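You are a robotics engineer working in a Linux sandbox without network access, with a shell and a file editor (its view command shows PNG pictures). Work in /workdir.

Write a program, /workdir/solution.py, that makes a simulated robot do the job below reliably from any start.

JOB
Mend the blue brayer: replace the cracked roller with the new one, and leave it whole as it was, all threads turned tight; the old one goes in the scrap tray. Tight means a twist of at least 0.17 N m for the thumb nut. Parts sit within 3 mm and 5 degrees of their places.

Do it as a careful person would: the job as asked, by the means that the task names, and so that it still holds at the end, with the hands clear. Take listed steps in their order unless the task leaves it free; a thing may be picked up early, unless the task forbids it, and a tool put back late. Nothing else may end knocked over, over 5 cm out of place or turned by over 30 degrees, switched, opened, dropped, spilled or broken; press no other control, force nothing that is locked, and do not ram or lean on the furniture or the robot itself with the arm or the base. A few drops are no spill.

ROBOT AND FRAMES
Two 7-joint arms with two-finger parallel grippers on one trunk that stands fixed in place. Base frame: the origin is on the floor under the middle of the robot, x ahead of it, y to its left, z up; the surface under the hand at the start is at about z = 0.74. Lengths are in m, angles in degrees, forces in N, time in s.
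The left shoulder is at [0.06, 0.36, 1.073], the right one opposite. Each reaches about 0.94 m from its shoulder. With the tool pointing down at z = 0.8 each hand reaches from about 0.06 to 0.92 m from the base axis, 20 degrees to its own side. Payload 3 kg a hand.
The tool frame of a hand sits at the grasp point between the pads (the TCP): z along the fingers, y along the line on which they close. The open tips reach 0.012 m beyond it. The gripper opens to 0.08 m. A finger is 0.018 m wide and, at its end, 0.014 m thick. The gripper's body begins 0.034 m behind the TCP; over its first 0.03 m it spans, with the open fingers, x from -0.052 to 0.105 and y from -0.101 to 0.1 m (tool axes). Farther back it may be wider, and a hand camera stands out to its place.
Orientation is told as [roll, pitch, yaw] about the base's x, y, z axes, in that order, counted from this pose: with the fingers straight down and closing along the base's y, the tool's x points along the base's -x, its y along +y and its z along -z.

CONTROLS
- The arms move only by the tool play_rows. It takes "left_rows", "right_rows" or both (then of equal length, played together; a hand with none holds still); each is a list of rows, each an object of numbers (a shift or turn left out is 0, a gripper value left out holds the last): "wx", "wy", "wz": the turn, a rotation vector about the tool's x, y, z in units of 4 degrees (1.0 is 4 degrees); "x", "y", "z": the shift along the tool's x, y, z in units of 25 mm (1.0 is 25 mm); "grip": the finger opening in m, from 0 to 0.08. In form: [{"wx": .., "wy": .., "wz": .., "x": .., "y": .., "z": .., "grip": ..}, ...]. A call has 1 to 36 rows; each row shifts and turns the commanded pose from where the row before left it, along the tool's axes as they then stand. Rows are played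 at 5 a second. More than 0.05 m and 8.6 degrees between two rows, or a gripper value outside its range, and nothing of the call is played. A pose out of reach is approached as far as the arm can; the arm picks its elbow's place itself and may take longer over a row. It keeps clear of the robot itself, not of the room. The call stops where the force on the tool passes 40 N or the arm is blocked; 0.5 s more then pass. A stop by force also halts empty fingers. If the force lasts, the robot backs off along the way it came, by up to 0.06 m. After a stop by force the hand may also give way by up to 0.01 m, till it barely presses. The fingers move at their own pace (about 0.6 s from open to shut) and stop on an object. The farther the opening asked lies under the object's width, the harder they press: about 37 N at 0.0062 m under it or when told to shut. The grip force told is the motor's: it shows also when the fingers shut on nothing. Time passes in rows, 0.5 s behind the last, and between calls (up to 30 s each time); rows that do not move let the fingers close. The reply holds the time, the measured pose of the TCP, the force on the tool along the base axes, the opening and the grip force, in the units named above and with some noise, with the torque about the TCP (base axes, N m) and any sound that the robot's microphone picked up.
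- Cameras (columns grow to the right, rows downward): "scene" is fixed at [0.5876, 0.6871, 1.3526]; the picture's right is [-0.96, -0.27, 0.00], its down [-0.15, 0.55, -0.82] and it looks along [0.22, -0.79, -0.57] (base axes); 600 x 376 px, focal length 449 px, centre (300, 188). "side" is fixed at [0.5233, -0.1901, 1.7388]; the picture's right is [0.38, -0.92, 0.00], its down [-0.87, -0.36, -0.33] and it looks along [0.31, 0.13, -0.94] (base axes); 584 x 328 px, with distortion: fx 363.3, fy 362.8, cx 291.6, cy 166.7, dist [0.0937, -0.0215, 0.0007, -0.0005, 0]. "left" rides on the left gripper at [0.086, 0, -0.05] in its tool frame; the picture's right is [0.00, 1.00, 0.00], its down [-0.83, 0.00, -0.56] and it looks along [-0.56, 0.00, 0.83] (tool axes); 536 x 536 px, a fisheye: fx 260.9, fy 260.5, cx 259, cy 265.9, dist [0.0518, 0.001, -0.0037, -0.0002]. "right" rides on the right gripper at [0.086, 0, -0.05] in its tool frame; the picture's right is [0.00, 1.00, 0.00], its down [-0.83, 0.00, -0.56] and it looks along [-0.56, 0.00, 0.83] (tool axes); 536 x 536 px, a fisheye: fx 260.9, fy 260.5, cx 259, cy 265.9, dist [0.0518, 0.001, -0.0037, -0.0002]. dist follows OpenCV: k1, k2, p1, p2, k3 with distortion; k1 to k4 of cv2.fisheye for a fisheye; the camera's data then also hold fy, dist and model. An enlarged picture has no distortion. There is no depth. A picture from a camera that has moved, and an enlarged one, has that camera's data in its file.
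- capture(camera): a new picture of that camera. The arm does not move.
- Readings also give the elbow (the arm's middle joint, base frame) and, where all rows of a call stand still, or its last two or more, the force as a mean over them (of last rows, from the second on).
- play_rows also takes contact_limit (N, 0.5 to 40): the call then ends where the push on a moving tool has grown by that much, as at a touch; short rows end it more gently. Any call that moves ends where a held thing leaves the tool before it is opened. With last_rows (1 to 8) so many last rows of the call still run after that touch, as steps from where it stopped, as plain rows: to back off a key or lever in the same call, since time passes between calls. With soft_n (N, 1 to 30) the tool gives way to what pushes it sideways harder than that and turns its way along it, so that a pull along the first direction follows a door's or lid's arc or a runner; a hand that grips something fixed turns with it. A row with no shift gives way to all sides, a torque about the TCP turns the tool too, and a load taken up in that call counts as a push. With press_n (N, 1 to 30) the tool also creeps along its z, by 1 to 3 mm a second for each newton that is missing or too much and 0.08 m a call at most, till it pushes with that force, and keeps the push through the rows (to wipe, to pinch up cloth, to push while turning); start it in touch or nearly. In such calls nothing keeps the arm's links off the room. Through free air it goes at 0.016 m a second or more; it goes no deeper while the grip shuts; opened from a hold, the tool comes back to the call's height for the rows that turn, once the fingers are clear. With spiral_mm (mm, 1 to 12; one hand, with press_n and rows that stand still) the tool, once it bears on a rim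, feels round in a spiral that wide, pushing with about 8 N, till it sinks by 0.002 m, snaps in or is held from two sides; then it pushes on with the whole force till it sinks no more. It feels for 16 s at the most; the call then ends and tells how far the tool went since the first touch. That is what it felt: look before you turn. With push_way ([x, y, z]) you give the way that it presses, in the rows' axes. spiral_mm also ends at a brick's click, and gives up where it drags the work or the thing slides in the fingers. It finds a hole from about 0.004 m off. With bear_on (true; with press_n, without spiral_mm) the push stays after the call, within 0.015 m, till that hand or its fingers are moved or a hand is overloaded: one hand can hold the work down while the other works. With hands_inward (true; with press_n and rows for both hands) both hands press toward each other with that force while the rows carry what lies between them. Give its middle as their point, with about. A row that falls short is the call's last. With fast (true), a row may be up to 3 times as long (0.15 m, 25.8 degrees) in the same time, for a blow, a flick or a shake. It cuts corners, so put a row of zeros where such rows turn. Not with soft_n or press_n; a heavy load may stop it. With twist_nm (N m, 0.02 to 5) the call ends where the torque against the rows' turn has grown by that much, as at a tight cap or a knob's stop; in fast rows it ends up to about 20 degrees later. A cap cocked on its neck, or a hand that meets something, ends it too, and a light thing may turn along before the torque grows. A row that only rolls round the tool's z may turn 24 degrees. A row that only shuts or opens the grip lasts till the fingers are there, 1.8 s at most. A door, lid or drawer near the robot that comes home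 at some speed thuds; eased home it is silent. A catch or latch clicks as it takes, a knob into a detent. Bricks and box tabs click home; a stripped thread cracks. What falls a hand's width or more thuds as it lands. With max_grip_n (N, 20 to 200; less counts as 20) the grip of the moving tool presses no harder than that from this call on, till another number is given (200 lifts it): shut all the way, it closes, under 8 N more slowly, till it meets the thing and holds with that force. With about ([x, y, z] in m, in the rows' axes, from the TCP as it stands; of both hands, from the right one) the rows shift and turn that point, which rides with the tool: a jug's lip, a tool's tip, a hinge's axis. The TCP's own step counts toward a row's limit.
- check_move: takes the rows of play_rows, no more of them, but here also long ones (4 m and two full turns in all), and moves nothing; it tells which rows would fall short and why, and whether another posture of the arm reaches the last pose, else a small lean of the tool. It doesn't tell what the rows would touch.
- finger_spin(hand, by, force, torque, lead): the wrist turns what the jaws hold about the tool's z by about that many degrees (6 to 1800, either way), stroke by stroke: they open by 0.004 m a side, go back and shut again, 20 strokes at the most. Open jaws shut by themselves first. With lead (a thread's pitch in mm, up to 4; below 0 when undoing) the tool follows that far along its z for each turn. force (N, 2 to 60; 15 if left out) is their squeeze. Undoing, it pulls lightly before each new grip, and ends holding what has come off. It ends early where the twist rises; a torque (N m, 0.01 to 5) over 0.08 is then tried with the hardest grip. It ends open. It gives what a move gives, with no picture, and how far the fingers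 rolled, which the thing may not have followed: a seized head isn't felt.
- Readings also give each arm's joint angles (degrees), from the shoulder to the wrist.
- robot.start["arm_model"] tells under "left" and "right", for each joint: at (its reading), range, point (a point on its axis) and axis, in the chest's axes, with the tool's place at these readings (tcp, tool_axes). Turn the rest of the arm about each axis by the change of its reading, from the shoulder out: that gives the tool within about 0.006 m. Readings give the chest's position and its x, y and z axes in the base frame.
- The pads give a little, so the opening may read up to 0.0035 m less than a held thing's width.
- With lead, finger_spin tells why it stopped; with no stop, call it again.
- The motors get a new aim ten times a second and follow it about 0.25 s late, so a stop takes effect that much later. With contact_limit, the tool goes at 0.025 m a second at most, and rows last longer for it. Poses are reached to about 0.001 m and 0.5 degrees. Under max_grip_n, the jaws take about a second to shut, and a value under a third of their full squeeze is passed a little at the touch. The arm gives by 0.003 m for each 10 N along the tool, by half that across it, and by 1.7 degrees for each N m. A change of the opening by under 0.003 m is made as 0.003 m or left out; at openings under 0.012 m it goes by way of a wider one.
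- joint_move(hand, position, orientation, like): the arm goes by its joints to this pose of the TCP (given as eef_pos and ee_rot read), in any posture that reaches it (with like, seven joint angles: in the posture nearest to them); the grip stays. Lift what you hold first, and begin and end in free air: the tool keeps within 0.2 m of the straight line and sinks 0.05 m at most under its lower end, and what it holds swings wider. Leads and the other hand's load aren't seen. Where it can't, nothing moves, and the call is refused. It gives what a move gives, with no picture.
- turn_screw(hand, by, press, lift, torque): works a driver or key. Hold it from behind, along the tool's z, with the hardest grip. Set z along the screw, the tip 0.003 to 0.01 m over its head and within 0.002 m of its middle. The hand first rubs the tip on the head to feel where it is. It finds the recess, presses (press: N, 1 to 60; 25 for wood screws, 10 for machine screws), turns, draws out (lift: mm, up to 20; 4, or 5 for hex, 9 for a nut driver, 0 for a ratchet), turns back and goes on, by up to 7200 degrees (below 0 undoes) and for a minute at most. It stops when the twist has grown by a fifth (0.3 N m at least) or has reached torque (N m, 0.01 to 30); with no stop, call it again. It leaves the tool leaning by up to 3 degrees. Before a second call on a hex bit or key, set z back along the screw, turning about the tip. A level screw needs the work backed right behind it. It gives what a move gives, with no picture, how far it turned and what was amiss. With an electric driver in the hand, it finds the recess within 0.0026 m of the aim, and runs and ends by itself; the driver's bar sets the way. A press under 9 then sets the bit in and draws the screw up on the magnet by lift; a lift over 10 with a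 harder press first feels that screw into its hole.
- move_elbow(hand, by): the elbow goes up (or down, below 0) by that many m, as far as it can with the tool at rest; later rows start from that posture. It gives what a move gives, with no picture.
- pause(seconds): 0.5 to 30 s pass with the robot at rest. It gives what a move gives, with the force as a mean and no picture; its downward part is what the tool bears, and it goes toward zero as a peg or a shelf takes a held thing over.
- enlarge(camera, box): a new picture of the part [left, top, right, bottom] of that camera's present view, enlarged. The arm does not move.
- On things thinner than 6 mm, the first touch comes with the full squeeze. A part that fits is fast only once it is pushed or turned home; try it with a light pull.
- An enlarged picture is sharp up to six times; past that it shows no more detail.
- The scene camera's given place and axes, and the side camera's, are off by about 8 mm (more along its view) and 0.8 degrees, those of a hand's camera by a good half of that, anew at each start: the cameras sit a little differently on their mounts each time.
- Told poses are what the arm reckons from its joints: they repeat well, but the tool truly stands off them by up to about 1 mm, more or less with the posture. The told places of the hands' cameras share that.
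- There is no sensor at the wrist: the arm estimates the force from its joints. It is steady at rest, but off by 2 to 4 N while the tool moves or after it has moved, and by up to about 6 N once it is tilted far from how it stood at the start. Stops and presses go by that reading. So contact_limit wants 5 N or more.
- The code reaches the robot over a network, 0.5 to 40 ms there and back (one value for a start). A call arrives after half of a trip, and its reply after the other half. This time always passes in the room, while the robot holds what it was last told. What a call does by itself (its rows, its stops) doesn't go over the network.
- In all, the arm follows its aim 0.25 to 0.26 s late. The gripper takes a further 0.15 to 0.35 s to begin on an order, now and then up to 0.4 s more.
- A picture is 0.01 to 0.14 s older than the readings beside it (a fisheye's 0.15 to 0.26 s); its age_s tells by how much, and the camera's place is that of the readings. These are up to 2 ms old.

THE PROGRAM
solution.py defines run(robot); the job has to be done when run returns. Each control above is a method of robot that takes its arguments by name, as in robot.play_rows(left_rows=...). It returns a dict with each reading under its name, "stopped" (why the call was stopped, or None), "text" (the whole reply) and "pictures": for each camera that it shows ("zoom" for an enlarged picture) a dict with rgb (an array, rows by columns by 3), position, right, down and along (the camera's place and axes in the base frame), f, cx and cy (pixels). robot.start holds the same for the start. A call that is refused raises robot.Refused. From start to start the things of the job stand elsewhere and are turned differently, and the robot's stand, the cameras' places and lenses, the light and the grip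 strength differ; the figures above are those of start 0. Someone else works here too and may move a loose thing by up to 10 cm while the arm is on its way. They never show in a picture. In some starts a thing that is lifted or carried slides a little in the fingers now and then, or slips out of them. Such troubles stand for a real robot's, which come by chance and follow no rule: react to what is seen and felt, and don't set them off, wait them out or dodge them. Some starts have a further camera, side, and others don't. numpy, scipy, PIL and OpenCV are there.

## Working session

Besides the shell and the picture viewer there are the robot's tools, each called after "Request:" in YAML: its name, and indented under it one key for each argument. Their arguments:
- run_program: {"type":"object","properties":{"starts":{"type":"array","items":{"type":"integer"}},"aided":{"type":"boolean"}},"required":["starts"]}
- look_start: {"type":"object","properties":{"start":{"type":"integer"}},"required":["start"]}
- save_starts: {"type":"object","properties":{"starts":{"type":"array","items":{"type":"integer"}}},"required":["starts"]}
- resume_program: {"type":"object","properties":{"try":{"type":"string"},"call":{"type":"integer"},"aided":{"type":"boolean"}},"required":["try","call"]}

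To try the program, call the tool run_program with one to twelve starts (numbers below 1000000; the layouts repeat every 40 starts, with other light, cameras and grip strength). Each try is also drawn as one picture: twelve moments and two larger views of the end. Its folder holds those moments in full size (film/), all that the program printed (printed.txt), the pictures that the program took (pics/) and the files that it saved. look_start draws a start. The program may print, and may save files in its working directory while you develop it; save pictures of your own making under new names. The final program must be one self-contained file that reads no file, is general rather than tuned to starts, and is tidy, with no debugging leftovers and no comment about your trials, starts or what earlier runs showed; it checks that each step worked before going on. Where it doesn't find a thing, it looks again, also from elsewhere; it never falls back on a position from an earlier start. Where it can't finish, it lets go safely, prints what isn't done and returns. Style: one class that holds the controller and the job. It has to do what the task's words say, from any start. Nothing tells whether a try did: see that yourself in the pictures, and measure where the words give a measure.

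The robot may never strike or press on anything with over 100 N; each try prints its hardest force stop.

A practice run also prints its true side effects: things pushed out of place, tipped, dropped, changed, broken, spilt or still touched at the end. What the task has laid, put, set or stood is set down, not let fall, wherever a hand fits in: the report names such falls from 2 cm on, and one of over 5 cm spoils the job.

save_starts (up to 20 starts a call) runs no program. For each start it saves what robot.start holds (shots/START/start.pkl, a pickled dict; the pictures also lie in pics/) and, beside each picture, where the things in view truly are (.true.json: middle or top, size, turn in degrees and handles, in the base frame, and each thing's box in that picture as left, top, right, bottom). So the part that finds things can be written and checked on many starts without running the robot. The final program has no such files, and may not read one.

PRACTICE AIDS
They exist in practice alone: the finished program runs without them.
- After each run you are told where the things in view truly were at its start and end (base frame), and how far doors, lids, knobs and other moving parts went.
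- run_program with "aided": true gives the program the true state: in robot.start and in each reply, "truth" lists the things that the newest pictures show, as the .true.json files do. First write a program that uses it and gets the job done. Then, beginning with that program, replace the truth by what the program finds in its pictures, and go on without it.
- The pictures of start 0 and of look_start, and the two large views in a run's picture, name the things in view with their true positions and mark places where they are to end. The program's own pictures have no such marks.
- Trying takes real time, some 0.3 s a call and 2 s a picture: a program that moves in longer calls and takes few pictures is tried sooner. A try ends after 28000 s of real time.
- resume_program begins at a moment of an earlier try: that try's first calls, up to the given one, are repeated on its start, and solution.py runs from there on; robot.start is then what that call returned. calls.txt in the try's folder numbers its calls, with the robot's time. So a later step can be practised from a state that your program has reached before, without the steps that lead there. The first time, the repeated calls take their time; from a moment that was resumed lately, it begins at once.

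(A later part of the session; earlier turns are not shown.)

```bash
cd /workdir/src; sed -n 330,640p main.py
```

```text
    def obstacles(self, *ignored):
        return [(item.bulk, item.place) for item in self.things
                if item.place is not None and all(item is not other for other in ignored)]

    def hand_room(self, hand, tool, opening, *ignored):
        """The room that a hand has in this pose. The other hand counts where it will stay."""
        bodies = hand_bodies(tool, opening)
        if lowest(bodies) < 0.002 or self.steadied and not arms_apart({"left": self.tool("left"), "right": tool}, -0.008):
            return 0
        other = hand_bodies(self.tool("left"), self.gap("left")) if self.steadied else []
        return least_gap(bodies, self.obstacles(*ignored) + other)

    def table_room(self, item, place):
        """How far the item would lie from the table's edges."""
        return (carry(place, item.bulk.points)[:, :2] - (self.table["front"], self.table["right"])).min()

    def ways(self, item, place, among=None, opening=None):
        """The hands and grips that suit the item at this place (None: in its seat), each with its best tool pose.

        among narrows the choice to the hands and grips of other ways, whose costs then add. The cheapest comes first.
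        """
        among = plain_ways(self.free_hands(), item.grips) if among is None else among
        spins, ignored, opening = item.spins, [item], item.opening if opening is None else opening
        if place is None:
            place, spins, ignored = self.seat_of(item), [np.eye(4)], [item, self.brayer]
            among = [way for way in among if any(way.grip is g for g in item.grips[:item.seat_grips])]
        found = []
        for way in among:
            tools = [place @ spin @ way.grip for spin in spins]
            choices = [way._replace(cost=way.cost + awkwardness(way.hand, tool), tool=tool) for tool in tools]
            best = way._replace(cost=np.inf)
            for choice in sorted(choices, key=by_cost):
                stops = (choice.tool, backed(choice.tool, HOVER))
                if choice.cost < best.cost and all(reaches(way.hand, stop) for stop in stops):
                    room = min(gap_between(HAND, choice.tool, item.bulk, place),
                               *(self.hand_room(way.hand, stop, opening, *ignored) for stop in stops))
                    if room > item.room:
                        best = min(best, choice._replace(cost=choice.cost + 60 * max(0.012 - room, 0)), key=by_cost)
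            if best.cost < np.inf:
                found.append(best)
        return sorted(found, key=by_cost)

    def seat_of(self, part):
        return self.brayer.place @ part.seat @ part.seat_spin

    def scrap_place(self):
        return self.tray.place @ raised(self.old.rest, 0.004)

    def work_poses(self, bench):
        """The hands' poses, with their openings, that mending takes when the brayer stands at this place."""
        poses = [("left", bench @ HOLD, 0.05)]
        poses += [("right", bench @ p.seat @ p.seat_spin @ p.grips[0], p.opening) for p in (self.old, self.keeper)]
        return poses + [("right", bench @ part.seat @ upright((0, 0, NUT_LEVEL), part.first_yaw + turned), 0.032)
                        for part in self.nuts for turned in (0, STROKE / 2, STROKE)]

    def work_space(self, bench):
        return [(self.brayer.bulk, bench)] + [body for _, tool, opening in self.work_poses(bench)
                                              for body in hand_bodies(tool, opening)]

    def good_bench(self, bench, *ignored, spare=0.0):
        """Whether both arms can do their work with the brayer at this place."""
        others = self.obstacles(self.brayer, *ignored) + [(self.old.bulk, self.scrap_place())]
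        poses = self.work_poses(bench)
        return (abs(yaw_of(bench)) < 36 and self.table_room(self.brayer, bench) > 0.008 + spare
                and all(reaches(hand, tool, 0.006 + spare) for hand, tool, _ in poses) and reaches("left", bench @ HOLD_LOOK, spare)
                and all(arms_apart({"left": poses[0][1], "right": tool}, spare) for _, tool, _ in poses[1:])
                and least_gap(self.work_space(bench), others) > 0.004 + 1.5 * spare)

    def spare_parts(self):
        return [part for part in self.parts if not part.mounted and part is not self.old]

    def choose_bench(self):
        """The nearest good place for the brayer, if need be one that loose parts have to leave."""
        here = self.brayer.place
        if self.good_bench(here, spare=0.002 if self.bench is None else -0.001):
            return here
        benches = [flat(x, y, yaw) for x in np.arange(self.table["front"] + 0.08, 0.8, 0.01)
                   for y in np.arange(-0.26, 0.16, 0.01) for yaw in range(-30, 31, 10)]
        benches.sort(key=lambda bench: math.dist(here[:2, 3], bench[:2, 3]) + abs(yaw_of(bench)) / 2000)
        starts, loose = self.ways(self.brayer, here), self.spare_parts()
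        for ignored, spare in (([], 0.006), (loose, 0.006), (loose, 0.002), (loose, 0)):
            for bench in benches:
                if self.good_bench(bench, *ignored, spare=spare) and (ignored or self.ways(self.brayer, bench, starts)):
                    return bench
        raise RuntimeError("there is no room to mend the brayer")

    def free_spot(self, item, starts, ends):
        """A place on the table where one of the ways in starts can lay the item and one in ends can fetch it.

        It is near, roomy, easily reached and, for a part that goes into the brayer, if possible to the right of that.
        The way that lays the item is given with it.
        """
        here = (item.place if item.place is not None else self.seat_of(item))[:2, 3]
        shoulders = [SHOULDER[hand][:2] for hand in (starts[0].hand, ends[0].hand)]
        busy = [] if item is self.old or item is self.brayer else self.work_space(self.bench)
        spots = [(0.3 * math.dist(here, (x, y)) + sum(2 * max(math.dist(s, (x, y)) - 0.7, 0) for s in shoulders)
                  + (5 if busy and y > self.bench[1, 3] - 0.05 else 0), x, y)
                 for x in np.arange(self.table["front"] + 0.03, 0.9, 0.02)
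                 for y in np.arange(self.table["right"] + 0.03, 0.25, 0.02)]
        others, options = self.obstacles(item), []
        for (cost, x, y), yaw in itertools.product(sorted(spots), range(0, min(item.period, 180), 30)):
            if options and (cost > min(options, key=by_cost).cost - 0.1 or len(options) > 50):
                break
            place = flat(x, y, yaw) @ item.rest
            body = [(item.bulk, place)]
            room = min(self.table_room(item, place) - 0.005, least_gap(body, others), least_gap(body, busy))
            laid = self.ways(item, place, starts) if room > 0.007 else []
            fetched = self.ways(item, place, ends) if laid else []
            if fetched:
                way = next(way for way in starts if way.hand == laid[0].hand and way.grip is laid[0].grip)
                cost += laid[0].cost + fetched[0].cost + 10 * (0.04 - room) + 100 * max(0.013 - room, 0)
                options.append(SimpleNamespace(cost=cost, place=place, way=way))
        if not options:
            raise RuntimeError(f"there is no room to lay the {item.name} down")
        return min(options, key=by_cost)

    # ------------------------------------------------------------ handling

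    def close_on(self, hand, tool, width, opening):
        """Goes in from the last look and grips; backs out again if what it meets is not what was seen."""
        self.steer(hand, backed(tool, HOVER))
        if self.ease(hand, tool) < 0.003:
            self.play(hand, [{"grip": 0}])
            if abs(self.gap(hand) - width) < 0.004:
                return True
        self.back_out(hand, opening)
        return False

    def back_out(self, hand, opening):
        self.load = None
        self.set_jaws(hand, opening)
        self.glide(hand, [backed(self.tool(hand), HOVER)], 0.012)

    def approach(self, hand, tool, opening, item, lookout=None):
        """Goes near a grip for a last look, and gives the corrected grip; None if that is to be planned again."""
        before = item.place
        self.set_jaws(hand, opening)
        self.travel(hand, backed(tool, HOVER) if lookout is None else lookout)
        if not self.confirm(hand, item):
            return None
        if self.cradle.place is not None and gap_between(item.bulk, item.place, CRADLE, self.cradle.place) < 0.02:
            self.observe(hand, self.cradle)
        shift, angle = apart(before, item.place)
        tool = item.place @ inverse(before) @ tool
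        fits = reaches(hand, tool, -0.005) and self.hand_room(hand, tool, opening, item) > 0.001
        return tool if fits and shift < 0.012 and angle < 8 else None

    def take(self, item, way):
        """Grips the item. False if that is to be planned again."""
        tool = self.approach(way.hand, way.tool, item.opening, self.brayer if item.mounted else item)
        if tool is None:
            return False
        if not self.close_on(way.hand, tool, item.width, item.opening):
            item.room += 0.001
            return False
        if item.mounted:
            self.mount(item, False)
        self.load, self.carrier, self.grasp, item.fallen = item, way.hand, inverse(way.grip), False
        return True

    def regard_load(self, *more):
        """Measures how the load sits in the fingers. The pictures, which also show the further points, are given back."""
        hand, item = self.carrier, self.load
        views = self.look(hand, np.concatenate([carry(item.place, item.part.points), *more]))
        if self.match(views, item, (2, 1, 2, 1, 4, 1), self.tool(hand)):
            self.grasp = inverse(self.tool(hand)) @ item.place
        return views

    def retrieve(self):
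        """Finds what has slipped out of the fingers."""
        hand, item = self.carrier, self.load
        self.back_out(hand, item.opening)
        item.fallen = bool(item.lies)
        self.find(item)
        return False

    def held_ways(self, place):
        """The way, if there is one, in which the load can be laid at this place as it is held."""
        return self.ways(self.load, place, [Way(self.carrier, inverse(self.grasp), 0)])

    def lay(self, place):
        """Sets the load down at this place, lets go and looks where it lies. False if it slips out before."""
        hand, item, ways = self.carrier, self.load, self.held_ways(place)
        if not ways:
            return False
        aim = ways[0].tool @ self.grasp
        if not self.travel(hand, raised(ways[0].tool, 0.012)):
            return self.retrieve()
        self.regard_load()
        self.steer(hand, raised(aim, 0.01) @ inverse(self.grasp))
        self.ease(hand, raised(aim, -0.0015) @ inverse(self.grasp))
        self.back_out(hand, item.opening)
        item.place = place
        self.confirm(hand, item)
        return True

    def scrap(self):
        """Lays the load in the tray, after a last look at that."""
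        if not self.travel(self.carrier, raised(self.held_ways(self.scrap_place())[0].tool, HOVER)):
            return self.retrieve()
        return self.confirm(self.carrier, self.tray) and self.lay(self.scrap_place())

    def shift_room(self, item, way, opening, shift):
        """The least room that an item and the hand on it have while they slide and turn (x, y, yaw) on the table."""
        room = 0.04
        for part in (1, 0.5, 0.75, 0.25):
            motion = sliding(way.tool, part * np.array(shift))
            if room > 0 and reaches(way.hand, motion @ way.tool):
                room = min(room, least_gap([(item.bulk, raised(motion @ item.place, 0.004))], self.obstacles(item)),
                           self.hand_room(way.hand, motion @ way.tool, opening, item),
                           self.table_room(item, motion @ item.place) - 0.01)
            else:
                return 0
        return room

    def shift_plans(self, item, grips, opening, shifts):
        """Those of the shifts that one of the grips can make; the cheapest bring the item to where it can be gripped."""
        plans = []
        for way in self.ways(item, item.place, plain_ways(self.free_hands(), grips), opening):
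            for shift in map(np.array, shifts):
                room, place = self.shift_room(item, way, opening, shift), sliding(way.tool, shift) @ item.place
                after = self.ways(item, place) if room > 0.002 else []
                gain = math.dist(SHOULDER[way.hand], item.place[:3, 3]) - math.dist(SHOULDER[way.hand], place[:3, 3])
                if after or room > 0.002 and gain > 0.01:
                    cost = after[0].cost + 3 * math.hypot(*shift[:2]) + abs(shift[2]) / 300 if after else 10 - 20 * gain
                    plans.append(SimpleNamespace(cost=cost + 60 * max(0.008 - room, 0), way=way, opening=opening, shift=shift))
        return plans

    def roll(self, item, hand, tool, shift):
        """Rolls a roller under the shut fingertips, which go twice as far as it does."""
        start, end = (backed(sliding(tool, times * shift) @ tool, 0.008) for times in (-0.5, 1.5))
        path = [start] + line(hand, start, end, 0.003)
        self.glide(hand, [backed(start, HOVER - 0.008), start], 0.012)
        self.call("play_rows", **{hand + "_rows": [{}] * 8 + list(map(row, path, path[1:]))}, press_n=6)
        item.place = sliding(tool, shift) @ item.place
        self.back_out(hand, 0)

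    def drag(self, item, hand, tool, shift):
        """Draws a roller along the table by its axle's end."""
        if self.close_on(hand, tool, 0.006, AXLE_OPENING):
            self.ease(hand, sliding(tool, shift) @ tool)
            item.place = self.tool(hand) @ inverse(tool) @ item.place
            self.back_out(hand, AXLE_OPENING)

    def shift_roller(self, item):
        """Moves a roller that lies too far off for a proper grip, or too near to something. False if it cannot."""
        across = [(*(length * item.place[:2, 1]), 0) for length in (0.018, -0.018, 0.027, -0.027)]
        nearer = list(itertools.product(np.arange(-0.08, 0.001, 0.02), np.arange(-0.06, 0.061, 0.02), range(-45, 46, 15)))
        plans = self.shift_plans(item, ON_ROLLER, 0, across)
        if all(plan.cost > 5 for plan in plans):
            plans += self.shift_plans(item, AXLE_GRIPS, AXLE_OPENING, nearer)
        plan = min(plans, key=by_cost, default=None)
        tool = plan and self.approach(plan.way.hand, plan.way.tool, plan.opening, item)
        if tool is not None:
            (self.drag if plan.opening else self.roll)(item, plan.way.hand, tool, plan.shift)
            self.confirm(plan.way.hand, item)
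        return plan is not None

    def set_aside(self, item, ends):
        """Lays the item on a free spot from which one of the given ways can fetch it."""
        for _ in range(2 * TRIES):
            if self.load:
                if self.lay(self.free_spot(item, [Way(self.carrier, inverse(self.grasp), 0)], ends).place):
                    return
                continue
            starts = self.ways(item, item.place)
            if not starts:
                if not (item.part is ROLLER and self.shift_roller(item)):
                    self.look_closely(item)
                continue
            starts = [way for way in starts if way.hand == ends[0].hand] or starts
            spot = self.free_spot(item, starts[:6], ends[:6])
            if self.take(item, spot.way) and self.lay(spot.place):
                return
        raise RuntimeError(f"the {item.name} would not be set aside")

    def goal_of(self, item):
        """Where an item is to end; None stands for a part's seat in the brayer."""
        return self.scrap_place() if item is self.old else self.home if item is self.brayer else None

    def delivered(self, item):
        goal = self.goal_of(item)
        if goal is None or self.load or item.mounted:
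            return goal is None and item.mounted
        if item is self.old:
            return np.all(np.abs(offset(goal, item.place)[:3]) < (0.07, 0.045, 0.008))
        return np.all(np.array(apart(goal, item.place)) < (0.015, 8))

    def bring(self, item):
        """Takes the item to its goal, by way of a free spot if no one grip suits both ends."""
        for _ in range(2 * TRIES):
            if self.delivered(item):
                return
            goal = self.goal_of(item)
            if goal is None:
                self.steady_brayer()
            elif item.mounted:
                self.bench_brayer()
            ends = self.ways(item, goal, plain_ways(SIDE, item.grips) if self.load else None)
            if not ends:
                raise RuntimeError(f"no hand can put the {item.name} where it belongs")
            starts = self.held_ways(goal) if self.load else self.ways(item, item.place, ends)
            if not starts and not self.ways(item, item.place):
                self.release_brayer()
            if not starts:
                self.set_aside(item, ends)
            elif self.load or self.take(item, starts[0]):
                self.insert() if goal is None else self.scrap() if item is self.old else self.lay(goal)
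        raise RuntimeError(f"the {item.name} would not go where it belongs")
```

```bash
cd /workdir/src; sed -n 640,920p main.py
```

```text
    # ------------------------------------------------------------ work on the brayer

    def sight_seat(self, part, views):
        """Corrects the brayer's place from views of the part's seat."""
        return self.match(views, self.brayer, (1.5, 1.5, 0, 0, 0, 0.5), self.brayer.place @ part.seat)

    def seat_points(self, part):
        around = part.part.bounds.half + (0.012, 0.012, 0)
        return carry(self.brayer.place @ part.seat, part.part.bounds.mid + around * CORNERS)

    def insert(self):
        """Lowers the load into its seat: a roller into its slots, the keeper or a nut onto the studs."""
        part = self.load

        def over(height):
            return raised(self.seat_of(part), height) @ inverse(self.grasp)

        def height():
            return part.place[2, 3] - self.seat_of(part)[2, 3]

        if not self.travel("right", over(part.hovers[0])):
            return self.retrieve()
        for attempt in range(4):
            for hover in part.hovers:
                self.steer("right", over(hover))
                if self.slipped():
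                    return self.retrieve()
                self.sight_seat(part, self.regard_load(self.seat_points(part)))
                self.steer("right", over(hover))
            if part.part is not NUT:
                self.ease("right", over(-0.001))
            if part.part is not ROLLER and height() > part.sunk + 0.005 * (part.part is KEEPER):
                self.call("play_rows", right_rows=[{}] * 2, press_n=5, spiral_mm=3 + attempt / 2)
            if self.slipped():
                return self.retrieve()
            if height() < part.sunk:
                break
            self.glide("right", [raised(self.tool("right"), part.hovers[0] - height())], 0.006)
        else:
            raise RuntimeError(f"the {part.name} does not go into its seat")
        if part.part is NUT:
            return self.screw_down(part)
        self.back_out("right", part.opening)
        self.mount(part, True)
        if not self.seated("right", part):
            part.fallen = True
            self.find(part)

    def seated(self, hand, part):
        """Looks whether a mounted part sits as it should; if not, it counts as loose again."""
        views = self.look(hand, self.seat_points(part))
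        self.sight_seat(part, views)
        self.mount(part, False)
        seat = part.place
        if self.match(views, part, (1, 1, 1.5, 1, 1, 1)) and apart(seat, part.place)[0] < 0.003 and apart(seat, part.place)[1] < 4:
            self.mount(part, True)
        return part.mounted

    def regrip(self, part, yaw):
        """Rows that open the right hand, centre it on a nut, roll it to this yaw in the brayer's axes and shut it."""
        tool, seat = self.tool("right"), self.brayer.place @ part.seat
        now = lean_and_yaw("right", tool)[1]
        centred = upright(raised(seat, NUT_LEVEL)[:3, 3], now)
        path = [tool] + line("right", tool, centred, 0.008)
        return [{"grip": 0.032}, *map(row, path, path[1:]), *rolls(yaw_of(seat) + yaw - now), {}, {"grip": 0}]

    def nut_rise(self, part):
        """How high a nut stands over its seat, as it looks from between the open fingers; None if it is not there."""
        rise = part.place[2, 3] - self.seat_of(part)[2, 3]
        for yaw in (90, 60, 120):
            self.play("right", self.regrip(part, yaw)[:-1])
            views = self.look("right", self.seat_points(part))
            self.sight_seat(part, views)
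            part.place = raised(self.seat_of(part), rise)
            if self.match(views, part, (0.3, 0.3, 2, 0, 0, 0)):
                return part.place[2, 3] - self.seat_of(part)[2, 3]
        self.back_out("right", 0.032)
        self.find(part)
        return None

    def reach_nut(self, part):
        """Steadies the brayer and brings the open fingers round a nut on its stud."""
        self.mount(part, True)
        self.steady_brayer()
        on_nut = part.seat @ upright((0, 0, NUT_LEVEL), 90)
        for _ in range(TRIES):
            tool = self.approach("right", self.brayer.place @ on_nut, 0.032, self.brayer)
            if tool is not None:
                self.steer("right", backed(tool, HOVER))
                if self.ease("right", tool) < 0.003:
                    return self.mount(part, False)
                self.back_out("right", 0.032)
        raise RuntimeError(f"the fingers do not get round the {part.name}")

    def renew_hold(self, part):
        """Grips the handle anew once it has crept in the fingers; failing that, both hands begin afresh."""
        hold = self.brayer.place @ HOLD
        if self.gap("left") < HANDLE_WIDTH - 0.0015 or self.tool("left")[2, 3] > hold[2, 3] + 0.0045:
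            self.steadied = False
            self.set_jaws("left", 0.05)
            self.steadied = self.close_on("left", hold, HANDLE_WIDTH, 0.05)
        if not self.steadied:
            self.back_out("right", 0.032)
            self.reach_nut(part)

    def turn_up(self, part, strokes):
        for _ in range(strokes):
            self.renew_hold(part)
            self.play("right", self.regrip(part, part.first_yaw) + rolls(STROKE))

    def unscrew(self, part):
        """Turns a nut off its stud and ends holding it."""
        self.reach_nut(part)
        for strokes in (0, 3, STROKES_TO_FREE - 1, 4, 4, 4, 6):
            self.turn_up(part, strokes)
            rise = self.nut_rise(part)
            if rise is None:
                return
            if not strokes:
                part.tight_rise = rise
            elif rise - part.tight_rise > FREE_RISE - 0.001 and self.lift_off(part):
                return
        raise RuntimeError(f"the {part.name} does not come off")

    def lift_off(self, part):
        """Lifts a nut a little, and looks whether the brayer stays behind."""
        self.play("right", [{"grip": 0}])
        down = self.tool("right")
        self.load, self.carrier = part, "right"
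        self.grasp = inverse(down) @ raised(self.seat_of(part), FREE_RISE)
        if self.ease("right", raised(down, 0.008)) < 0.003 and not self.slipped():
            views = self.look("right", self.seat_points(part))
            self.screen(views, self.brayer)
            seat = self.brayer.place @ part.seat
            flat_share = fit(views, self.brayer.part, self.brayer.place, (1, 1, 0, 0, 0, 0.5), seat)[1]
            if flat_share > fit(views, self.brayer.part, raised(self.brayer.place, 0.007), (1, 1, 1, 1, 1, 0.5), seat)[1]:
                return True
        self.ease("right", down)
        self.load = None
        return False

    def turn_down(self, part, step, twist):
        """Makes up to six strokes; tells whether two in a row met this twist soon after their start."""
        resisted = 0
        for _ in range(6):
            self.renew_hold(part)
            self.play("right", self.regrip(part, part.first_yaw + STROKE) + [{"z": 0.028}] * (step > 10))
            if abs(self.gap("right") - part.width) > 0.004:
                return False
            start = self.tool("right")
            stopped = self.play("right", rolls(-STROKE, step), twist_nm=twist) or ""
            resisted = resisted + 1 if "torque" in stopped and apart(start, self.tool("right"))[1] < STROKE / 2 else 0
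            if resisted == 2:
                return True
        return False

    def screw_down(self, part):
        """Turns a nut that sits on its stud's tip till it is tight."""
        ahead = yaw_of(self.brayer.place) + part.first_yaw - lean_and_yaw("right", self.tool("right"))[1]
        self.play("right", [{"z": 0.028}, *rolls(ahead, 16)])
        self.load = None
        tight, down, twist = False, False, 0.25
        for _ in range(10):
            rise = self.nut_rise(part)
            if rise is None:
                return
            rise -= part.tight_rise
            if tight and rise < 0.0015:
                self.back_out("right", 0.032)
                self.mount(part, True)
                return
            if tight:           # it binds before it is down, so its thread is begun again
                self.turn_up(part, 4)
            if down:            # a weak grip slips on the nut before the twist gets higher
                twist = 0.2
            down = rise < 0.0008
            tight = self.turn_down(part, 24 if rise > 0.003 else 8, twist)
        raise RuntimeError(f"the {part.name} does not get tight")

    # ------------------------------------------------------------ the job

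    def look_round(self):
        self.survey([self.board], lookouts=OUTLOOKS)
        self.find(self.brayer)
        self.calibrate_surely("left")
        self.find(self.tray, ["left", "right"])
        self.calibrate_surely("right")
        self.brayer.slack = LYING
        self.travel("right", OUTLOOKS["right"][0])
        self.survey([self.board], lookouts=OUTLOOKS)
        self.survey([self.new, self.cradle])
        if self.new.place is None:
            self.find(self.new)

    def bench_brayer(self):
        """Brings the brayer, and the loose parts that go into it, to where the work can be done."""
        for _ in range(TRIES):
            self.bench = self.choose_bench()
            for part in self.spare_parts():
                if (least_gap([(part.bulk, part.place)], self.work_space(self.bench)) < 0.005
                        or part.place[1, 3] > self.bench[1, 3] - 0.03 or not self.ways(part, part.place, seat_ways(part))):
                    self.set_aside(part, seat_ways(part))
            if self.bench is self.brayer.place:
                return
            ways = self.ways(self.brayer, self.brayer.place, self.ways(self.brayer, self.bench))
            if ways and self.take(self.brayer, ways[0]):
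                self.home = self.home if self.home is not None else self.brayer.place
                self.lay(self.bench)
        raise RuntimeError("the brayer cannot be placed for the work")

    def steady_brayer(self):
        for _ in range(TRIES):
            if self.steadied:
                return
            self.bench_brayer()
            tool = self.approach("left", self.bench @ HOLD, 0.05, self.brayer, self.bench @ HOLD_LOOK)
            self.steadied = tool is not None and self.close_on("left", tool, HANDLE_WIDTH, 0.05)
        raise RuntimeError("the brayer cannot be held for the work")

    def release_brayer(self):
        if self.steadied:
            self.rest("right")
            self.steadied = False
            self.back_out("left", 0.05)

    def open_brayer(self):
        for part in self.nuts:
            self.unscrew(part)
            self.set_aside(part, seat_ways(part))
        self.steady_brayer()
        self.set_aside(self.keeper, seat_ways(self.keeper))
        self.release_brayer()

    def scrap_old_roller(self):
        self.bring(self.old)

    def close_brayer(self):
        for part in (self.new, self.keeper, *self.nuts):
            self.bring(part)
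        self.release_brayer()

    def put_brayer_back(self):
        if self.home is not None:
            self.bring(self.brayer)

    def withdraw(self):
        """Sets down whatever is held, lets go and takes both hands away."""
        if self.load:
            hand, item = self.carrier, self.load
            self.ease(hand, raised(self.tool(hand), -lowest([(item.bulk, item.place)])))
            self.back_out(hand, item.opening)
        elif self.steadied:
            self.back_out("right", max(self.gap("right"), 0.032))
        if self.steadied:
            self.steadied = False
            self.back_out("left", 0.05)
        for hand in ("right", "left"):
            self.follow(hand, REST[hand])

    def run(self):
        steps = [(self.look_round, "find the things"), (self.open_brayer, "take the thumb nuts and the keeper plate off"),
                 (self.scrap_old_roller, "put the cracked roller in the scrap tray"),
                 (self.close_brayer, "fit the new roller, the keeper plate and the thumb nuts"),
                 (self.put_brayer_back, "put the brayer back")]
        try:
            while steps:
                steps[0][0]()
                steps.pop(0)
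            print("The brayer is mended and the cracked roller lies in the scrap tray.")
        except (RuntimeError, self.robot.Refused) as trouble:
            print(f"Stopped: {trouble}. Not done: {'; '.join(name for _, name in steps)}.")
        try:
            self.withdraw()
        except (RuntimeError, self.robot.Refused) as trouble:
            print(f"The hands are not fully withdrawn: {trouble}.")


def run(robot):
    Mender(robot).run()
```

```bash
cd /workdir/src; cat debug.py mock.py t11.py allmock.sh sum.sh
```

```text
from main import *
import pickle,base64,time,traceback,sys
np.set_printoptions(suppress=True,precision=1,linewidth=220)
SEED=0; CHAOS=None; UPTO=None; RESUME=None; SAVE=True; LOG=None
def show(p): return '-' if p is None else '%s%s'%(np.round(p[:3,3]*1000,1),np.round(Rotation.from_matrix(p[:3,:3]).as_euler('xyz',degrees=True),1))
_fit=fit; FITS=[]
def fit(views,part,place,slack,pivot=None):
    out=_fit(views,part,place,slack,pivot); FITS.append((place,slack,pivot,*out)); return out
class Logged(Mender):
    n=0; depth=0; k=0
    def say(s,*a): print('%4d %6.1f'%(s.n,s.readings['time_s'])+' '*s.depth,*a,file=LOG,flush=True)
    def call(s,control,**a):
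        if control=='joint_move': s.say('joint_move',a['hand'],s.readings[a['hand']+'_joint angles'])
        rep=super().call(control,**a); s.n+=1
        if control=='joint_move': s.say('   ->',rep['stopped'],s.readings[a['hand']+'_joint angles'],s.readings[a['hand']+'_eef_pos'])
        extra=[l for l in rep['text'].split('\n') if l.strip() and 'joints allow' not in l and l.split(':')[0].split('_')[0] not in('left','right','time','chest position','chest axes','left joints','right joints')]
        if control=='play_rows' and (rep['stopped'] or extra):
            s.say('!',{k:v for k,v in a.items() if 'rows' not in k},rep['stopped'],[e[:200] for e in extra],'F',rep['right_contact_force'],rep['left_contact_force'],'T',rep['right_ft_torque'])
        return rep
    def follow(s,hand,goal):
        if CHAOS and s.load and s.load.name.split()[-1] in CHAOS and s.drops.get(s.load.name,0)<CHAOS[s.load.name.split()[-1]] and s.rng.random()<.8:
            s.drops[s.load.name]=s.drops.get(s.load.name,0)+1
            path=[s.tool(hand)]
            for g in s.route(hand,goal): path+=line(hand,path[-1],g,.016)
            rows=[row(a,b) for a,b in zip(path,path[1:])]; k=int(s.rng.integers(2,len(rows)+1)) if len(rows)>2 else len(rows)
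            rows=rows[:k+2]; rows[k-1]['grip']=s.load.width+.008
            s.play(hand,rows); s.say('INJECTED slip',k,len(path),show(s.load.place)); s.play(hand,[{'z':-1}]); s.play(hand,[{'grip':0}])
            return False
        return super().follow(hand,goal)
    def truth(s,item):
        name={'brayer':'brayer frame','instruction board':'leaflet'}.get(item.name,item.name.replace('near ','').replace('far ',''))
        T=[t for t in s.readings.get('truth',[]) if t['name']==name and 'centre' in t]
        if not T or item.place is None: return ''
        c={'brayer frame':(0,.042,.026),'keeper plate':(0,-.022,.010),'thumb nut':(0,0,.008),'scrap tray':(0,0,.015),'roller cradle':(0,0,.018)}.get(name,(0,0,0))
        p=carry(item.place,c) if name!='leaflet' else carry(item.place@turn('y',-27),(.0965,0,.13))
        t=min(T,key=lambda t:np.linalg.norm(p-t['centre']))
        return 'err%s yaw %.1f/%s tilt %s'%(np.round((p-t['centre'])*1000,1),yaw_of(item.place),t['yaw'],t['tilt'])
    def keep(s,views,item,tag,extra=None):
        if not SAVE or not views: return
        s.k+=1; name='v%03d_%d_%s_%s'%(s.k,s.n,item.name.replace(' ',''),tag)
        pickle.dump(dict(views=[dict(lens={k:v for k,v in v.lens.items() if k!='rgb'},jpg=cv2.imencode('.jpg',v.rgb,[1,96])[1],camera=v.camera,screens=v.screens,fingers=v.fingers) for v in views],
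            part=item.part,name=item.name,fits=list(FITS),place=item.place,truth=s.readings.get('truth'),extra=extra),open(name+'.pkl','wb'))
    def match(s,views,item,slack,pivot=None):
        before=item.place; FITS.clear(); ok=super().match(views,item,slack,pivot)
        st=offset(before,item.place)
        s.say('match',item.name,len(views),ok,'share',[round(f[-1],2) for f in FITS],'step',np.r_[st[:3]*1000,np.degrees(st[3:])],s.truth(item)); s.keep(views,item,'match'); return ok
    def spot(s,hand,view,plan,item):
        FITS.clear(); t=time.process_time(); ok=super().spot(hand,view,plan,item)
        s.say('spot',hand,item.name,ok,show(item.place),s.truth(item),'cpu %.1f'%(time.process_time()-t),sorted([round(f[-1],2) for f in FITS])[::-1][:8]); s.keep([view],item,'spot',s.table); return ok
    def look(s,hand,points):
        views=super().look(hand,points); s.looks=getattr(s,'looks',[])+[views]; s.looks=s.looks[-5:]; return views
    def spot_fallen(s,hand,view,plan,item):
        s.looks=[]; ok=super().spot_fallen(hand,view,plan,item); s.keep([view]+sum(s.looks,[]),item,'fallen',dict(table=s.table,obstacles=s.obstacles(item))); return ok
    def calibrate(s,hand):
        FITS.clear(); ok=super().calibrate(hand); s.say('calib',hand,ok,show(s.correction[hand]),[round(f[-1],2) for f in FITS],s.truth(s.brayer),s.table); return ok
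    def steer(s,hand,goal):
        n=s.n; super().steer(hand,goal); st=offset(goal,s.tool(hand))
        if np.linalg.norm(st[:3])>.0006: s.say('steer miss',s.n-n,np.r_[st[:3]*1000,np.degrees(st[3:])])
    def state(s):
        return dict(n=s.n,places=[i.place for i in s.things],mounted=[i.mounted for i in s.things],extra=[{k:v for k,v in vars(i).items() if k in('tight_rise',)} for i in s.things],
            lens={h:{**l,'rgb':np.zeros((l['rgb'].shape[0],1,0))} for h,l in s.lens.items()},readings={k:v for k,v in s.readings.items() if k not in('pictures','arm_model','truth')},
            **{k:getattr(s,k) for k in('eye','correction','table','steadied','home','bench')})
    def restore(s,d):
        for i,m,e in zip(s.things,d['mounted'],d['extra']): i.mounted=m; vars(i).update(e)
        s.brayer.place=d['places'][s.things.index(s.brayer) if 0 else 2]; s.mount(s.old,s.old.mounted)
        for i,p in zip(s.things,d['places']): i.place=p
        for k in('n','lens','eye','correction','table','steadied','home','bench'): setattr(s,k,d[k])
        s.readings={**d['readings'],**s.readings}
    def run(s):
        steps=[s.look_round,s.steady_brayer]
        for p in s.nuts: steps.append(lambda p=p:(s.unscrew(p),s.set_aside(p,seat_ways(p))))
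        steps+=[lambda:(s.steady_brayer(),s.set_aside(s.keeper,seat_ways(s.keeper)),s.release_brayer()),s.scrap_old_roller,s.steady_brayer]
        for p in (s.new,s.keeper,*s.nuts): steps.append(lambda p=p:s.bring(p))
        steps+=[s.release_brayer,s.put_brayer_back]
        first=0; s.drops={}; s.rng=np.random.default_rng(int(s.readings['pictures']['left']['rgb'].sum()) if 'left' in s.readings.get('pictures',{}) else SEED)
        if RESUME: first,d=pickle.loads(base64.b64decode(RESUME)); s.restore(d)
        try:
            for i in range(first,UPTO or len(steps)):
                pickle.dump((i,s.state()),open('state%02d.pkl'%i,'wb')); s.say('=========== STEP',i,'cpu %.0f'%time.process_time(),s.readings['left_joint angles'],s.readings['right_joint angles']); steps[i]()
            pickle.dump((i+1,s.state()),open('state%02d.pkl'%(i+1),'wb')); s.say('ALL DONE'); print('done')
        except Exception: s.say('FAILED'); traceback.print_exc(file=LOG); print('FAILED step',i,'call',s.n,traceback.format_exc().strip().split('\n')[-1])
        s.depth=0
        if not UPTO: s.withdraw()
def brief(a):
    if isinstance(a,np.ndarray) and a.shape==(4,4): return show(a)
    if isinstance(a,Way): return 'Way(%s,%s)'%(a.hand,show(a.tool) if a.tool is not None else '')
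    if isinstance(a,(list,tuple)): return '[%s]'%','.join(map(brief,a[:2]))
    if isinstance(a,(float,np.floating)): return '%.4f'%a
    return getattr(a,'name',None) or ('' if isinstance(a,(dict,SimpleNamespace)) else str(a))
def traced(name,enter):
    def f(s,*a,**k):
        if enter: s.say(name,*map(brief,a))
        s.depth+=1
        try: out=getattr(Mender,name)(s,*a,**k)
        finally: s.depth-=1
        if not enter: s.say(name,*map(brief,a[:2]),'->',brief(out),'gaps',s.gap('left'),s.gap('right'),'F',s.readings['right_contact_force'])
        elif out is not None: s.say(name,'->',brief(out))
        return out
    setattr(Logged,name,f)
for name in 'take lay scrap set_aside bring insert unscrew screw_down find retrieve shift_roller roll drag look_closely reach_nut'.split(): traced(name,True)
for name in 'choose_bench ease close_on seated nut_rise lift_off turn_down'.split(): traced(name,False)
def run(robot):
    global LOG
    LOG=open('log.txt','w'); Logged(robot).run(); LOG.close()
import sys,time,traceback,pickle
from main import *
import data
from dbg import show
class Refused(Exception): pass
class Fake:
    Refused=Refused
    def __init__(s,st):
        s.T={h:pose(st[h+'_eef_pos'],DOWN) for h in SIDE}; s.g={h:.08 for h in SIDE}; s.t=0; s.calls=0; s.m=None; s.worst={}
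        s.start=s.read()
    def read(s,stopped=None):
        d={'stopped':stopped,'time_s':s.t}
        for h in SIDE:
            d[h+'_eef_pos']=s.T[h][:3,3].tolist(); d[h+'_ee_rot']=Rotation.from_matrix(s.T[h][:3,:3]@DOWN).as_euler('xyz',degrees=True).tolist(); d[h+'_finger_gap']=s.g[h]
            d[h+'_joint angles']=[0]*7; d[h+'_contact_force']=[0,0,0]; d[h+'_ft_torque']=[0,0,0]
        return d
    def pause(s,seconds): s.t+=seconds; s.calls+=1; return s.read()
    def play_rows(s,left_rows=None,right_rows=None,**o):
        s.calls+=1; stopped=None; m=s.m
        if left_rows and right_rows: assert len(left_rows)==len(right_rows)
        s.t+=.5+.2*len(left_rows or right_rows)
        for h,rows in (('left',left_rows),('right',right_rows)):
            if rows is not None: assert 1<=len(rows)<=36
            for r in rows or []:
                st=np.array([r.get(k,0) for k in ('x','y','z','wx','wy','wz')])*([.025]*3+[math.radians(4)]*3)
                only=not np.any(st[:5])
                assert np.linalg.norm(st[:3])<=.05 and math.degrees(np.linalg.norm(st[3:]))<=(24.001 if only else 8.6),r
                s.T[h]=nudge(s.T[h],st)
                if not reaches(h,s.T[h],-.008) and np.any(st): s.worst['reach '+m.stage+h]=np.round(s.T[h][:3,3],3)
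                if 'grip' in r:
                    s.t+=.6
                    if r['grip']==0 and not getattr(m,'rolling',0):
                        cands=[(np.linalg.norm(s.T[h][:3,3]-carry(m.truth(i),p)),w,i) for i,p,w in [(m.brayer,HOLD[:3,3],.0278),(m.brayer,(0,-.004,.055),.0253),(m.brayer,(0,.045,.027),.0273)]+[(i,(0,0,0) if i.part is ROLLER else (0,0,.02),i.width) for i in m.parts]+[(m.new,(x,0,0),.0068) for x in (-.07,.07) if s.g[h]==AXLE_OPENING]]
                        d,w,i=min(cands,key=lambda c:c[0]-(.01 if c[1]>.02 and c[1]<.028 else 0)); s.g[h]=w if d<.05 else 0; s.on=i
                    else: s.g[h]=r['grip']
                if h=='right' and only and st[5] and s.g[h]==.024 and s.on in m.nuts:
                    k=s.on.name; m.rise[k]=min(m.rise[k]-math.degrees(st[5])/360e3,.0063)
                    if m.rise[k]<0: m.rise[k]=0; stopped='torque'; break
            if 'spiral_mm' in o and h=='right': s.T[h]=raised(s.T[h],m.seat_of(m.load)[2,3]+(.006 if m.load.part is NUT else 0)-m.load.place[2,3])
        return s.read(stopped)
class Mock(Mender):
    def __init__(s,robot,T):
        super().__init__(robot); robot.m=s; s.stage=''; s.events=[]
        s.T={'brayer':T['brayer'],'new roller':T['new'],'scrap tray':T['tray'],'roller cradle':T.get('cradle'),'instruction board':T['board']@turn('y',27) if 'board' in T else None}
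        s.rise={n.name:0 for n in s.nuts}; s.table={'front':T['tray'][0,3]-.19,'right':T['tray'][1,3]-.80}
    def truth(s,i):
        if i is s.load: return i.place
        if i.mounted: return s.T['brayer']@i.seat
        return s.T.get(i.name)
    def mount(s,p,m):
        super().mount(p,m)
        if not m: s.T[p.name]=p.place
    def back_out(s,hand,opening):
        if s.load: s.T[s.load.name]=flat(*s.load.place[:2,3],yaw_of(s.load.place),s.load.place[2,3]+.0015 if s.load.part is ROLLER else TABLE); s.events.append('%s:%s(%.2f,%.2f,%d)'%(hand[0],s.load.name[:3],*s.load.place[:2,3],yaw_of(s.load.place))) if s.stage!='close_brayer' or np.linalg.norm(s.load.place[:2,3]-s.brayer.place[:2,3])>.05 else 0
        super().back_out(hand,opening)
    def roll(s,item,hand,tool,shift): s.events.append('ROLL%s'%np.round(shift,3)); super().roll(item,hand,tool,shift); s.T[item.name]=item.place
    def drag(s,item,hand,tool,shift): s.events.append('DRAG%s'%np.round(shift,3)); super().drag(item,hand,tool,shift); s.T[item.name]=item.place
    def set_jaws(s,hand,opening): s.rolling=opening==0; super().set_jaws(hand,opening); s.rolling=False
    def confirm(s,hand,item):
        return super().confirm(hand,item)
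    def look(s,hand,points): s.call('pause',seconds=.5); return []
    def match(s,views,item,slack,pivot=None):
        if item is not s.load: item.place=s.truth(item)
        return True
    def survey(s,items,hands=None,lookouts=LOOKOUTS):
        s.travel((hands or s.free_hands())[0],lookouts[(hands or s.free_hands())[0]][0])
        for i in items: i.place=s.truth(i)
    def calibrate(s,hand):
        s.lens[hand]=1; super().calibrate(hand); return True
    def nut_rise(s,part): s.play("right", s.regrip(part, 90)[:-1]); return s.rise[part.name]
    def screw_down(s,part): s.T[part.name]=part.place; return super().screw_down(part)
    def lift_off(s,part):
        super().lift_off(part); s.load=part; s.ease('right',raised(s.tool('right'),.008)); return True
for n in ('look_round','open_brayer','scrap_old_roller','close_brayer','put_brayer_back'):
    def w(s,n=n): s.stage=n; t=time.process_time(); getattr(Mender,n)(s); s.cpu=getattr(s,'cpu',[])+[round(time.process_time()-t,1)]
    setattr(Mock,n,w)
def layouts():
    try: return pickle.load(open('layouts.pkl','rb'))
    except OSError:
        L={n:T for n,V,T in data.scenes('start')}; pickle.dump(L,open('layouts.pkl','wb')); return L
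def jittered(L,n):
    T=dict(L[n%40]); rng=np.random.default_rng(n)
    if n>=40:
        J=lambda s,a: flat(*rng.uniform(-s,s,2),rng.uniform(-a,a),0)
        about=lambda p,j: pose(p[:3,3])@j@pose(-p[:3,3])
        k=1 if n<400 else 4
        for key in ('brayer','tray','board'):
            if key in T: T[key]=about(T[key],J(.003*(k if key=='brayer' else 1),2*k))@T[key]
        if 'cradle' in T:
            c=about(T['cradle'],J(.003*k,2*k)); near=math.dist(T['cradle'][:2,3],T['new'][:2,3])<.07
            T['new']=(c if near else about(T['new'],J(.003*k,2*k)))@T['new']; T['cradle']=c@T['cradle']
    return T
if __name__=='__main__':
    L=layouts()
    for n in map(int,sys.argv[1:]):
        T=jittered(L,n)
        if not {'brayer','new','tray'}<=set(T): print(n,'incomplete',list(T)); continue
        st=pickle.load(open(f'/workdir/shots/{n%40}/start.pkl','rb'))
        r=Fake(st); m=Mock(r,T); print('==',n,'B(%.2f,%.2f,%d)'%(*T['brayer'][:2,3],yaw_of(T['brayer'])),'N(%.2f,%.2f,%d)'%(*T['new'][:2,3],yaw_of(T['new'])),'front %.2f'%m.table['front'],end=' ')
        try: m.run()
        except Exception: traceback.print_exc()
        print('   ',' '.join(m.events),'| t %.0f calls %d cpu'%(r.t,r.calls),m.cpu,r.worst,flush=True)
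from mock import *
L=layouts()
def mk(n):
    st=pickle.load(open(f'/workdir/shots/{n%40}/start.pkl','rb')); r=Fake(st); m=Mock(r,jittered(L,n)); m.look_round(); return m
if __name__=='__main__':
  m=mk(6); b=m.brayer.place
  print([(h,reaches(h,t,.008)) for h,t,_ in m.work_poses(b)])
  for it in m.things:
    if it.place is not None and it is not m.brayer: print(it.name,show(it.place),[round(1000*least_gap([w],[(it.bulk,it.place)])) for w in m.work_space(b)])
  m=mk(0)
  for it in m.things:
    if it.place is not None: print(it.name,show(it.place))
  it=m.new
  for g in it.grips:
    for sp in it.spins:
        t=it.place@sp@g
        if reaches('right',t): print(show(g),show(sp),reaches('right',backed(t,HOVER)),round(1000*gap_between(HAND,t,it.bulk,it.place)),round(1000*lowest(hand_bodies(t,it.opening))),round(1000*m.hand_room('right',t,it.opening,it)))
export OMP_NUM_THREADS=1 OPENBLAS_NUM_THREADS=1; cd /workdir/src; B=${1:-0}
(timeout 570 python3 mock.py $(seq $B $((B+19))) > m0.txt 2>&1 &  timeout 570 python3 mock.py $(seq $((B+20)) $((B+39))) > m1.txt 2>&1; wait); cat m0.txt m1.txt | sed 's/The brayer is mended.*/OK/; s/Not done.*//; s/0\.\([0-9][0-9]\)/\1/g; s/ calls [0-9]*//; s/ {}//; s/ front//' | awk '/^==/{printf "%s", $0; next}{print}' | tr -s ' ' > m.txt
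echo "OK: $(grep -c OK m.txt) of $(grep -c == m.txt)"; grep -v OK m.txt | cut -c1-300; grep "reach" m.txt | cut -c1-300
#!/bin/bash
# sum.sh RUN : short digest of the logs of a batch
for d in /workdir/runs/$1_start*; do echo "## $(basename $d) $(grep -c . $d/log.txt)"; grep -E "$2" $d/log.txt | cut -c1-${3:-170}; done
```

```bash
cd /workdir/runs/032_start216; ls | head -50 | tr '\n' ' '; grep -n "other arm" log.txt | head -3 | cut -c1-600; grep -v "other arm" log.txt | sed -n 1,200p | cut -c1-200 | tail -60
```

```text
calls.txt film film.png log.txt pics printed.txt solution.py state00.pkl state01.pkl state02.pkl v001_4_instructionboard_spot.pkl v002_9_brayer_match.pkl v003_9_brayer_spot.pkl v004_28_scraptray_match.pkl v005_28_scraptray_spot.pkl v006_42_instructionboard_spot.pkl v007_47_newroller_match.pkl v008_47_newroller_spot.pkl v009_49_rollercradle_match.pkl v010_49_rollercradle_spot.pkl v011_51_newroller_match.pkl v012_57_brayer_match.pkl v013_64_brayer_match.pkl v014_73_brayer_match.pkl v015_77_brayer_match.pkl v016_87_brayer_match.pkl v017_93_brayer_match.pkl v018_93_nearthumbnut_match.pkl v019_99_brayer_match.pkl v020_99_nearthumbnut_match.pkl v021_120_brayer_match.pkl v022_120_nearthumbnut_match.pkl v023_127_brayer_match.pkl v024_127_nearthumbnut_match.pkl v025_134_brayer_match.pkl v026_134_nearthumbnut_match.pkl v027_141_brayer_match.pkl v028_141_nearthumbnut_match.pkl v029_150_brayer_match.pkl v030_150_nearthumbnut_match.pkl 42:  94  130.2  ! {} None ['right hand out of reach, approached as far as the arm can: row 5 (row 5: the arm would meet the other arm; short by 0.0 m and 11.0 degrees)'] F [-0.8, -0.8, -0.6] [1.0, -2.7, 0.6] T [-0.01, -0.1, -0.09]
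43:  95  131.3  ! {} None ['right hand out of reach, approached as far as the arm can: row 3 (row 3: the arm would meet the other arm; short by 0.0 m and 16.0 degrees)'] F [-1.4, -0.7, -0.1] [1.5, -1.5, 0.8] T [0.0, -0.25, 0.0]
44:  96  132.5  ! {} None ['right hand out of reach, approached as far as the arm can: row 3 (row 3: the arm would meet the other arm; short by 0.0 m and 16.0 degrees)'] F [-0.8, -0.3, 0.6] [1.7, -1.7, 0.3] T [-0.02, -0.19, 0.04]
  49   73.1 match roller cradle 1 True share [0.67] step [-0.7 -0.3 -0.  -0.   0.  -0. ] err[ 1.1  0.2 -0. ] yaw 179.1/-1.0 tilt 0
  49   73.1 spot right roller cradle True [ 763.1 -152.8  740. ][ -0.    0.  179.1] err[ 1.1  0.2 -0. ] yaw 179.1/-1.0 tilt 0 cpu 2.4 [0.67]
  51   74.3 match new roller 1 True share [0.78] step [ 0.2  0.1  0.3 -0.  -0.1  0.1] err[0.5 0.1 1.5] yaw 179.1/-1.0 tilt 0
  51   74.3 =========== STEP 1 cpu 15 [2.1, 13.1, -14.5, 121.2, 4.6, 45.9, -15.3] [6.3, 23.4, 8.8, 97.3, -3.9, 59.8, 16.4]
  51   74.3 choose_bench -> [666.  20. 740.][0. 0. 0.] gaps 0.08 0.08 F [-0.4, -0.6, -1.4]
  51   74.3 take brayer Way(left,[748.7  49.  796.5][180.    0.   25.5])
  57   86.9  match brayer 2 True share [0.71] step [ 0.1 -0.4 -0.  -0.   0.   0. ] err[-1.1 -0.4 -0. ] yaw -64.4/-64.0 tilt 0
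  59   90.8   ease left [748.4  48.8 796.5][-180.     0.    25.6] -> 0.0012 gaps 0.0363 0.08 F [-0.7, -0.6, -0.5]
  60   91.9  close_on left [748.4  48.8 796.5][-180.     0.    25.6] -> True gaps 0.0252 0.08 F [-0.7, -0.5, -0.4]
  60   91.9 take -> True
  60   91.9 lay [666.  20. 740.][0. 0. 0.]
  64   95.7  match brayer 2 True share [0.64] step [-0.3  2.   1.4  0.4 -0.3 -0.5] err[-0.8 -0.   0.3] yaw -0.5/0.0 tilt 1
  68   99.2  ease left [666.7  14.4 793.7][-179.7    0.4   90.5] -> 0.0020 gaps 0.0252 0.08 F [0.1, 0.1, 0.4]
  73  103.5  match brayer 2 True share [0.72] step [-0.1 -0.6 -0.   0.   0.   0.2] err[-0.2  0.4 -0. ] yaw 0.2/0.0 tilt 0
  73  103.5 lay -> True
  73  103.5 choose_bench -> [665.9  19.4 740. ][0.  0.  0.2] gaps 0.0363 0.08 F [-0.2, 0.1, 0.5]
  77  107.6 match brayer 1 True share [0.63] step [-0.3 -0.3  0.  -0.  -0.  -0.3] err[-0.3  0.1  0. ] yaw -0.1/0.0 tilt 0
  80  111.4  steer miss 3 [-0.6 -0.5 -0.1 -0.  -0.2  0.2]
  81  114.3  ease left [665.9 139.1 759.5][-180.    14.    89.9] -> 0.0011 gaps 0.0504 0.08 F [0.3, -0.9, 0.2]
  82  115.7 close_on left [665.9 139.1 759.5][-180.    14.    89.9] -> True gaps 0.0273 0.08 F [0.4, -1.0, 0.2]
  82  115.7 =========== STEP 2 cpu 19 [5.1, 44.5, 13.7, 105.9, 8.2, 27.5, -82.9] [-11.6, 12.8, -0.4, 120.9, -0.1, 46.2, -12.0]
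  82  115.7 unscrew near thumb nut
  82  115.7  reach_nut near thumb nut
  87  121.5   match brayer 2 True share [0.68] step [ 0.6  0.5 -0.   0.   0.   0.3] err[ 0.2  0.6 -0. ] yaw 0.1/0.0 tilt 0
  90  126.2   ease right [616.3  19.5 803. ][180.    0.  -89.9] -> 0.0007 gaps 0.0273 0.0315 F [-0.3, -0.4, 0.8]
  93  128.5   match brayer 1 True share [0.72] step [-0.1 -0.5  0.  -0.  -0.   0. ] err[-0.  -0.9 -0. ] yaw 0.2/0.0 tilt 0
  93  128.5   match near thumb nut 1 True share [0.69] step [ 0.3  0.1  0.5 -0.   0.  -0. ] err[-1.   0.2  0.5] yaw 90.2/0.0 tilt 0
  93  128.5  nut_rise near thumb nut -> 0.0005 gaps 0.0273 0.0315 F [-0.6, 0.1, 0.2]
  99  135.2   match brayer 1 True share [0.69] step [ 0.3 -0.1  0.  -0.  -0.   0. ] err[-0.8 -1.  -0. ] yaw 0.2/0.0 tilt 0
  99  135.2   match near thumb nut 1 True share [0.68] step [ 0.3  0.1  0.1 -0.   0.  -0. ] err[-0.7  0.   0.5] yaw 90.2/0.0 tilt 0
  99  135.2  nut_rise near thumb nut -> 0.0005 gaps 0.0273 0.0315 F [-1.2, -0.3, -1.3]
 120  158.5   match brayer 1 True share [0.7] step [ 0.1  0.2  0.  -0.  -0.   0.1] err[-0.7 -0.9 -0. ] yaw 0.3/0.0 tilt 0
 120  158.5   match near thumb nut 1 True share [0.69] step [ 0.3  0.1  0.  -0.   0.  -0. ] err[-0.6  0.1  0.6] yaw 90.3/0.0 tilt 0
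 120  158.5  nut_rise near thumb nut -> 0.0006 gaps 0.0273 0.0315 F [-0.2, 0.4, 0.0]
 127  166.3   match brayer 1 True share [0.72] step [ 0.2  0.   0.  -0.   0.   0. ] err[-0.5 -0.8 -0. ] yaw 0.3/0.0 tilt 0
 127  166.3   match near thumb nut 1 True share [0.69] step [ 0.3  0.1 -0.  -0.   0.  -0. ] err[-0.4  0.2  0.6] yaw 90.3/0.0 tilt 0
 127  166.3  nut_rise near thumb nut -> 0.0006 gaps 0.0273 0.0315 F [-0.7, -0.8, -0.9]
 134  174.0   match brayer 1 True share [0.71] step [-0.1  0.1  0.  -0.  -0.   0. ] err[-0.6 -0.7 -0. ] yaw 0.3/0.0 tilt 0
 134  174.0   match near thumb nut 1 True share [0.67] step [ 0.2  0.1  0.  -0.   0.  -0. ] err[-0.5  0.2  0.6] yaw 90.3/0.0 tilt 0
 134  174.0  nut_rise near thumb nut -> 0.0006 gaps 0.0273 0.0315 F [-0.3, 0.1, -0.1]
 141  181.7   match brayer 1 True share [0.68] step [-0.1  0.3  0.  -0.  -0.   0.1] err[-0.8 -0.4 -0. ] yaw 0.4/0.0 tilt 0
 141  181.7   match near thumb nut 1 True share [0.68] step [ 0.2  0.1  0.1 -0.   0.  -0. ] err[-0.6  0.4  0.7] yaw 90.4/0.0 tilt 0
 141  181.7  nut_rise near thumb nut -> 0.0007 gaps 0.0273 0.0315 F [0.9, 0.0, -0.1]
 150  191.9   match brayer 1 True share [0.72] step [ 0.1 -0.3  0.  -0.   0.   0. ] err[-0.7 -0.7 -0. ] yaw 0.4/0.0 tilt 0
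 150  191.9   match near thumb nut 1 True share [0.69] step [ 0.2  0.1 -0.1 -0.   0.  -0. ] err[-0.4  0.2  0.6] yaw 90.4/0.0 tilt 0
 150  191.9  nut_rise near thumb nut -> 0.0006 gaps 0.0273 0.0315 F [-1.2, -0.5, 0.5]
 150  191.9 FAILED
Traceback (most recent call last):
  File "solution.py", line 1666, in run
    pickle.dump((i,s.state()),open('state%02d.pkl'%i,'wb')); s.say('=========== STEP',i,'cpu %.0f'%time.process_time(),s.readings['left_joint angles'],s.readings['right_joint angles']); steps[i]()
                                                                                                                                                                                          ~~~~~~~~^^
  File "solution.py", line 1658, in <lambda>
    for p in s.nuts: steps.append(lambda p=p:(s.unscrew(p),s.set_aside(p,seat_ways(p))))
                                              ~~~~~~~~~^^^
  File "solution.py", line 1681, in f
    try: out=getattr(Mender,name)(s,*a,**k)
             ~~~~~~~~~~~~~~~~~~~~^^^^^^^^^^
  File "solution.py", line 1430, in unscrew
    raise RuntimeError(f"the {part.name} does not come off")
RuntimeError: the near thumb nut does not come off
```

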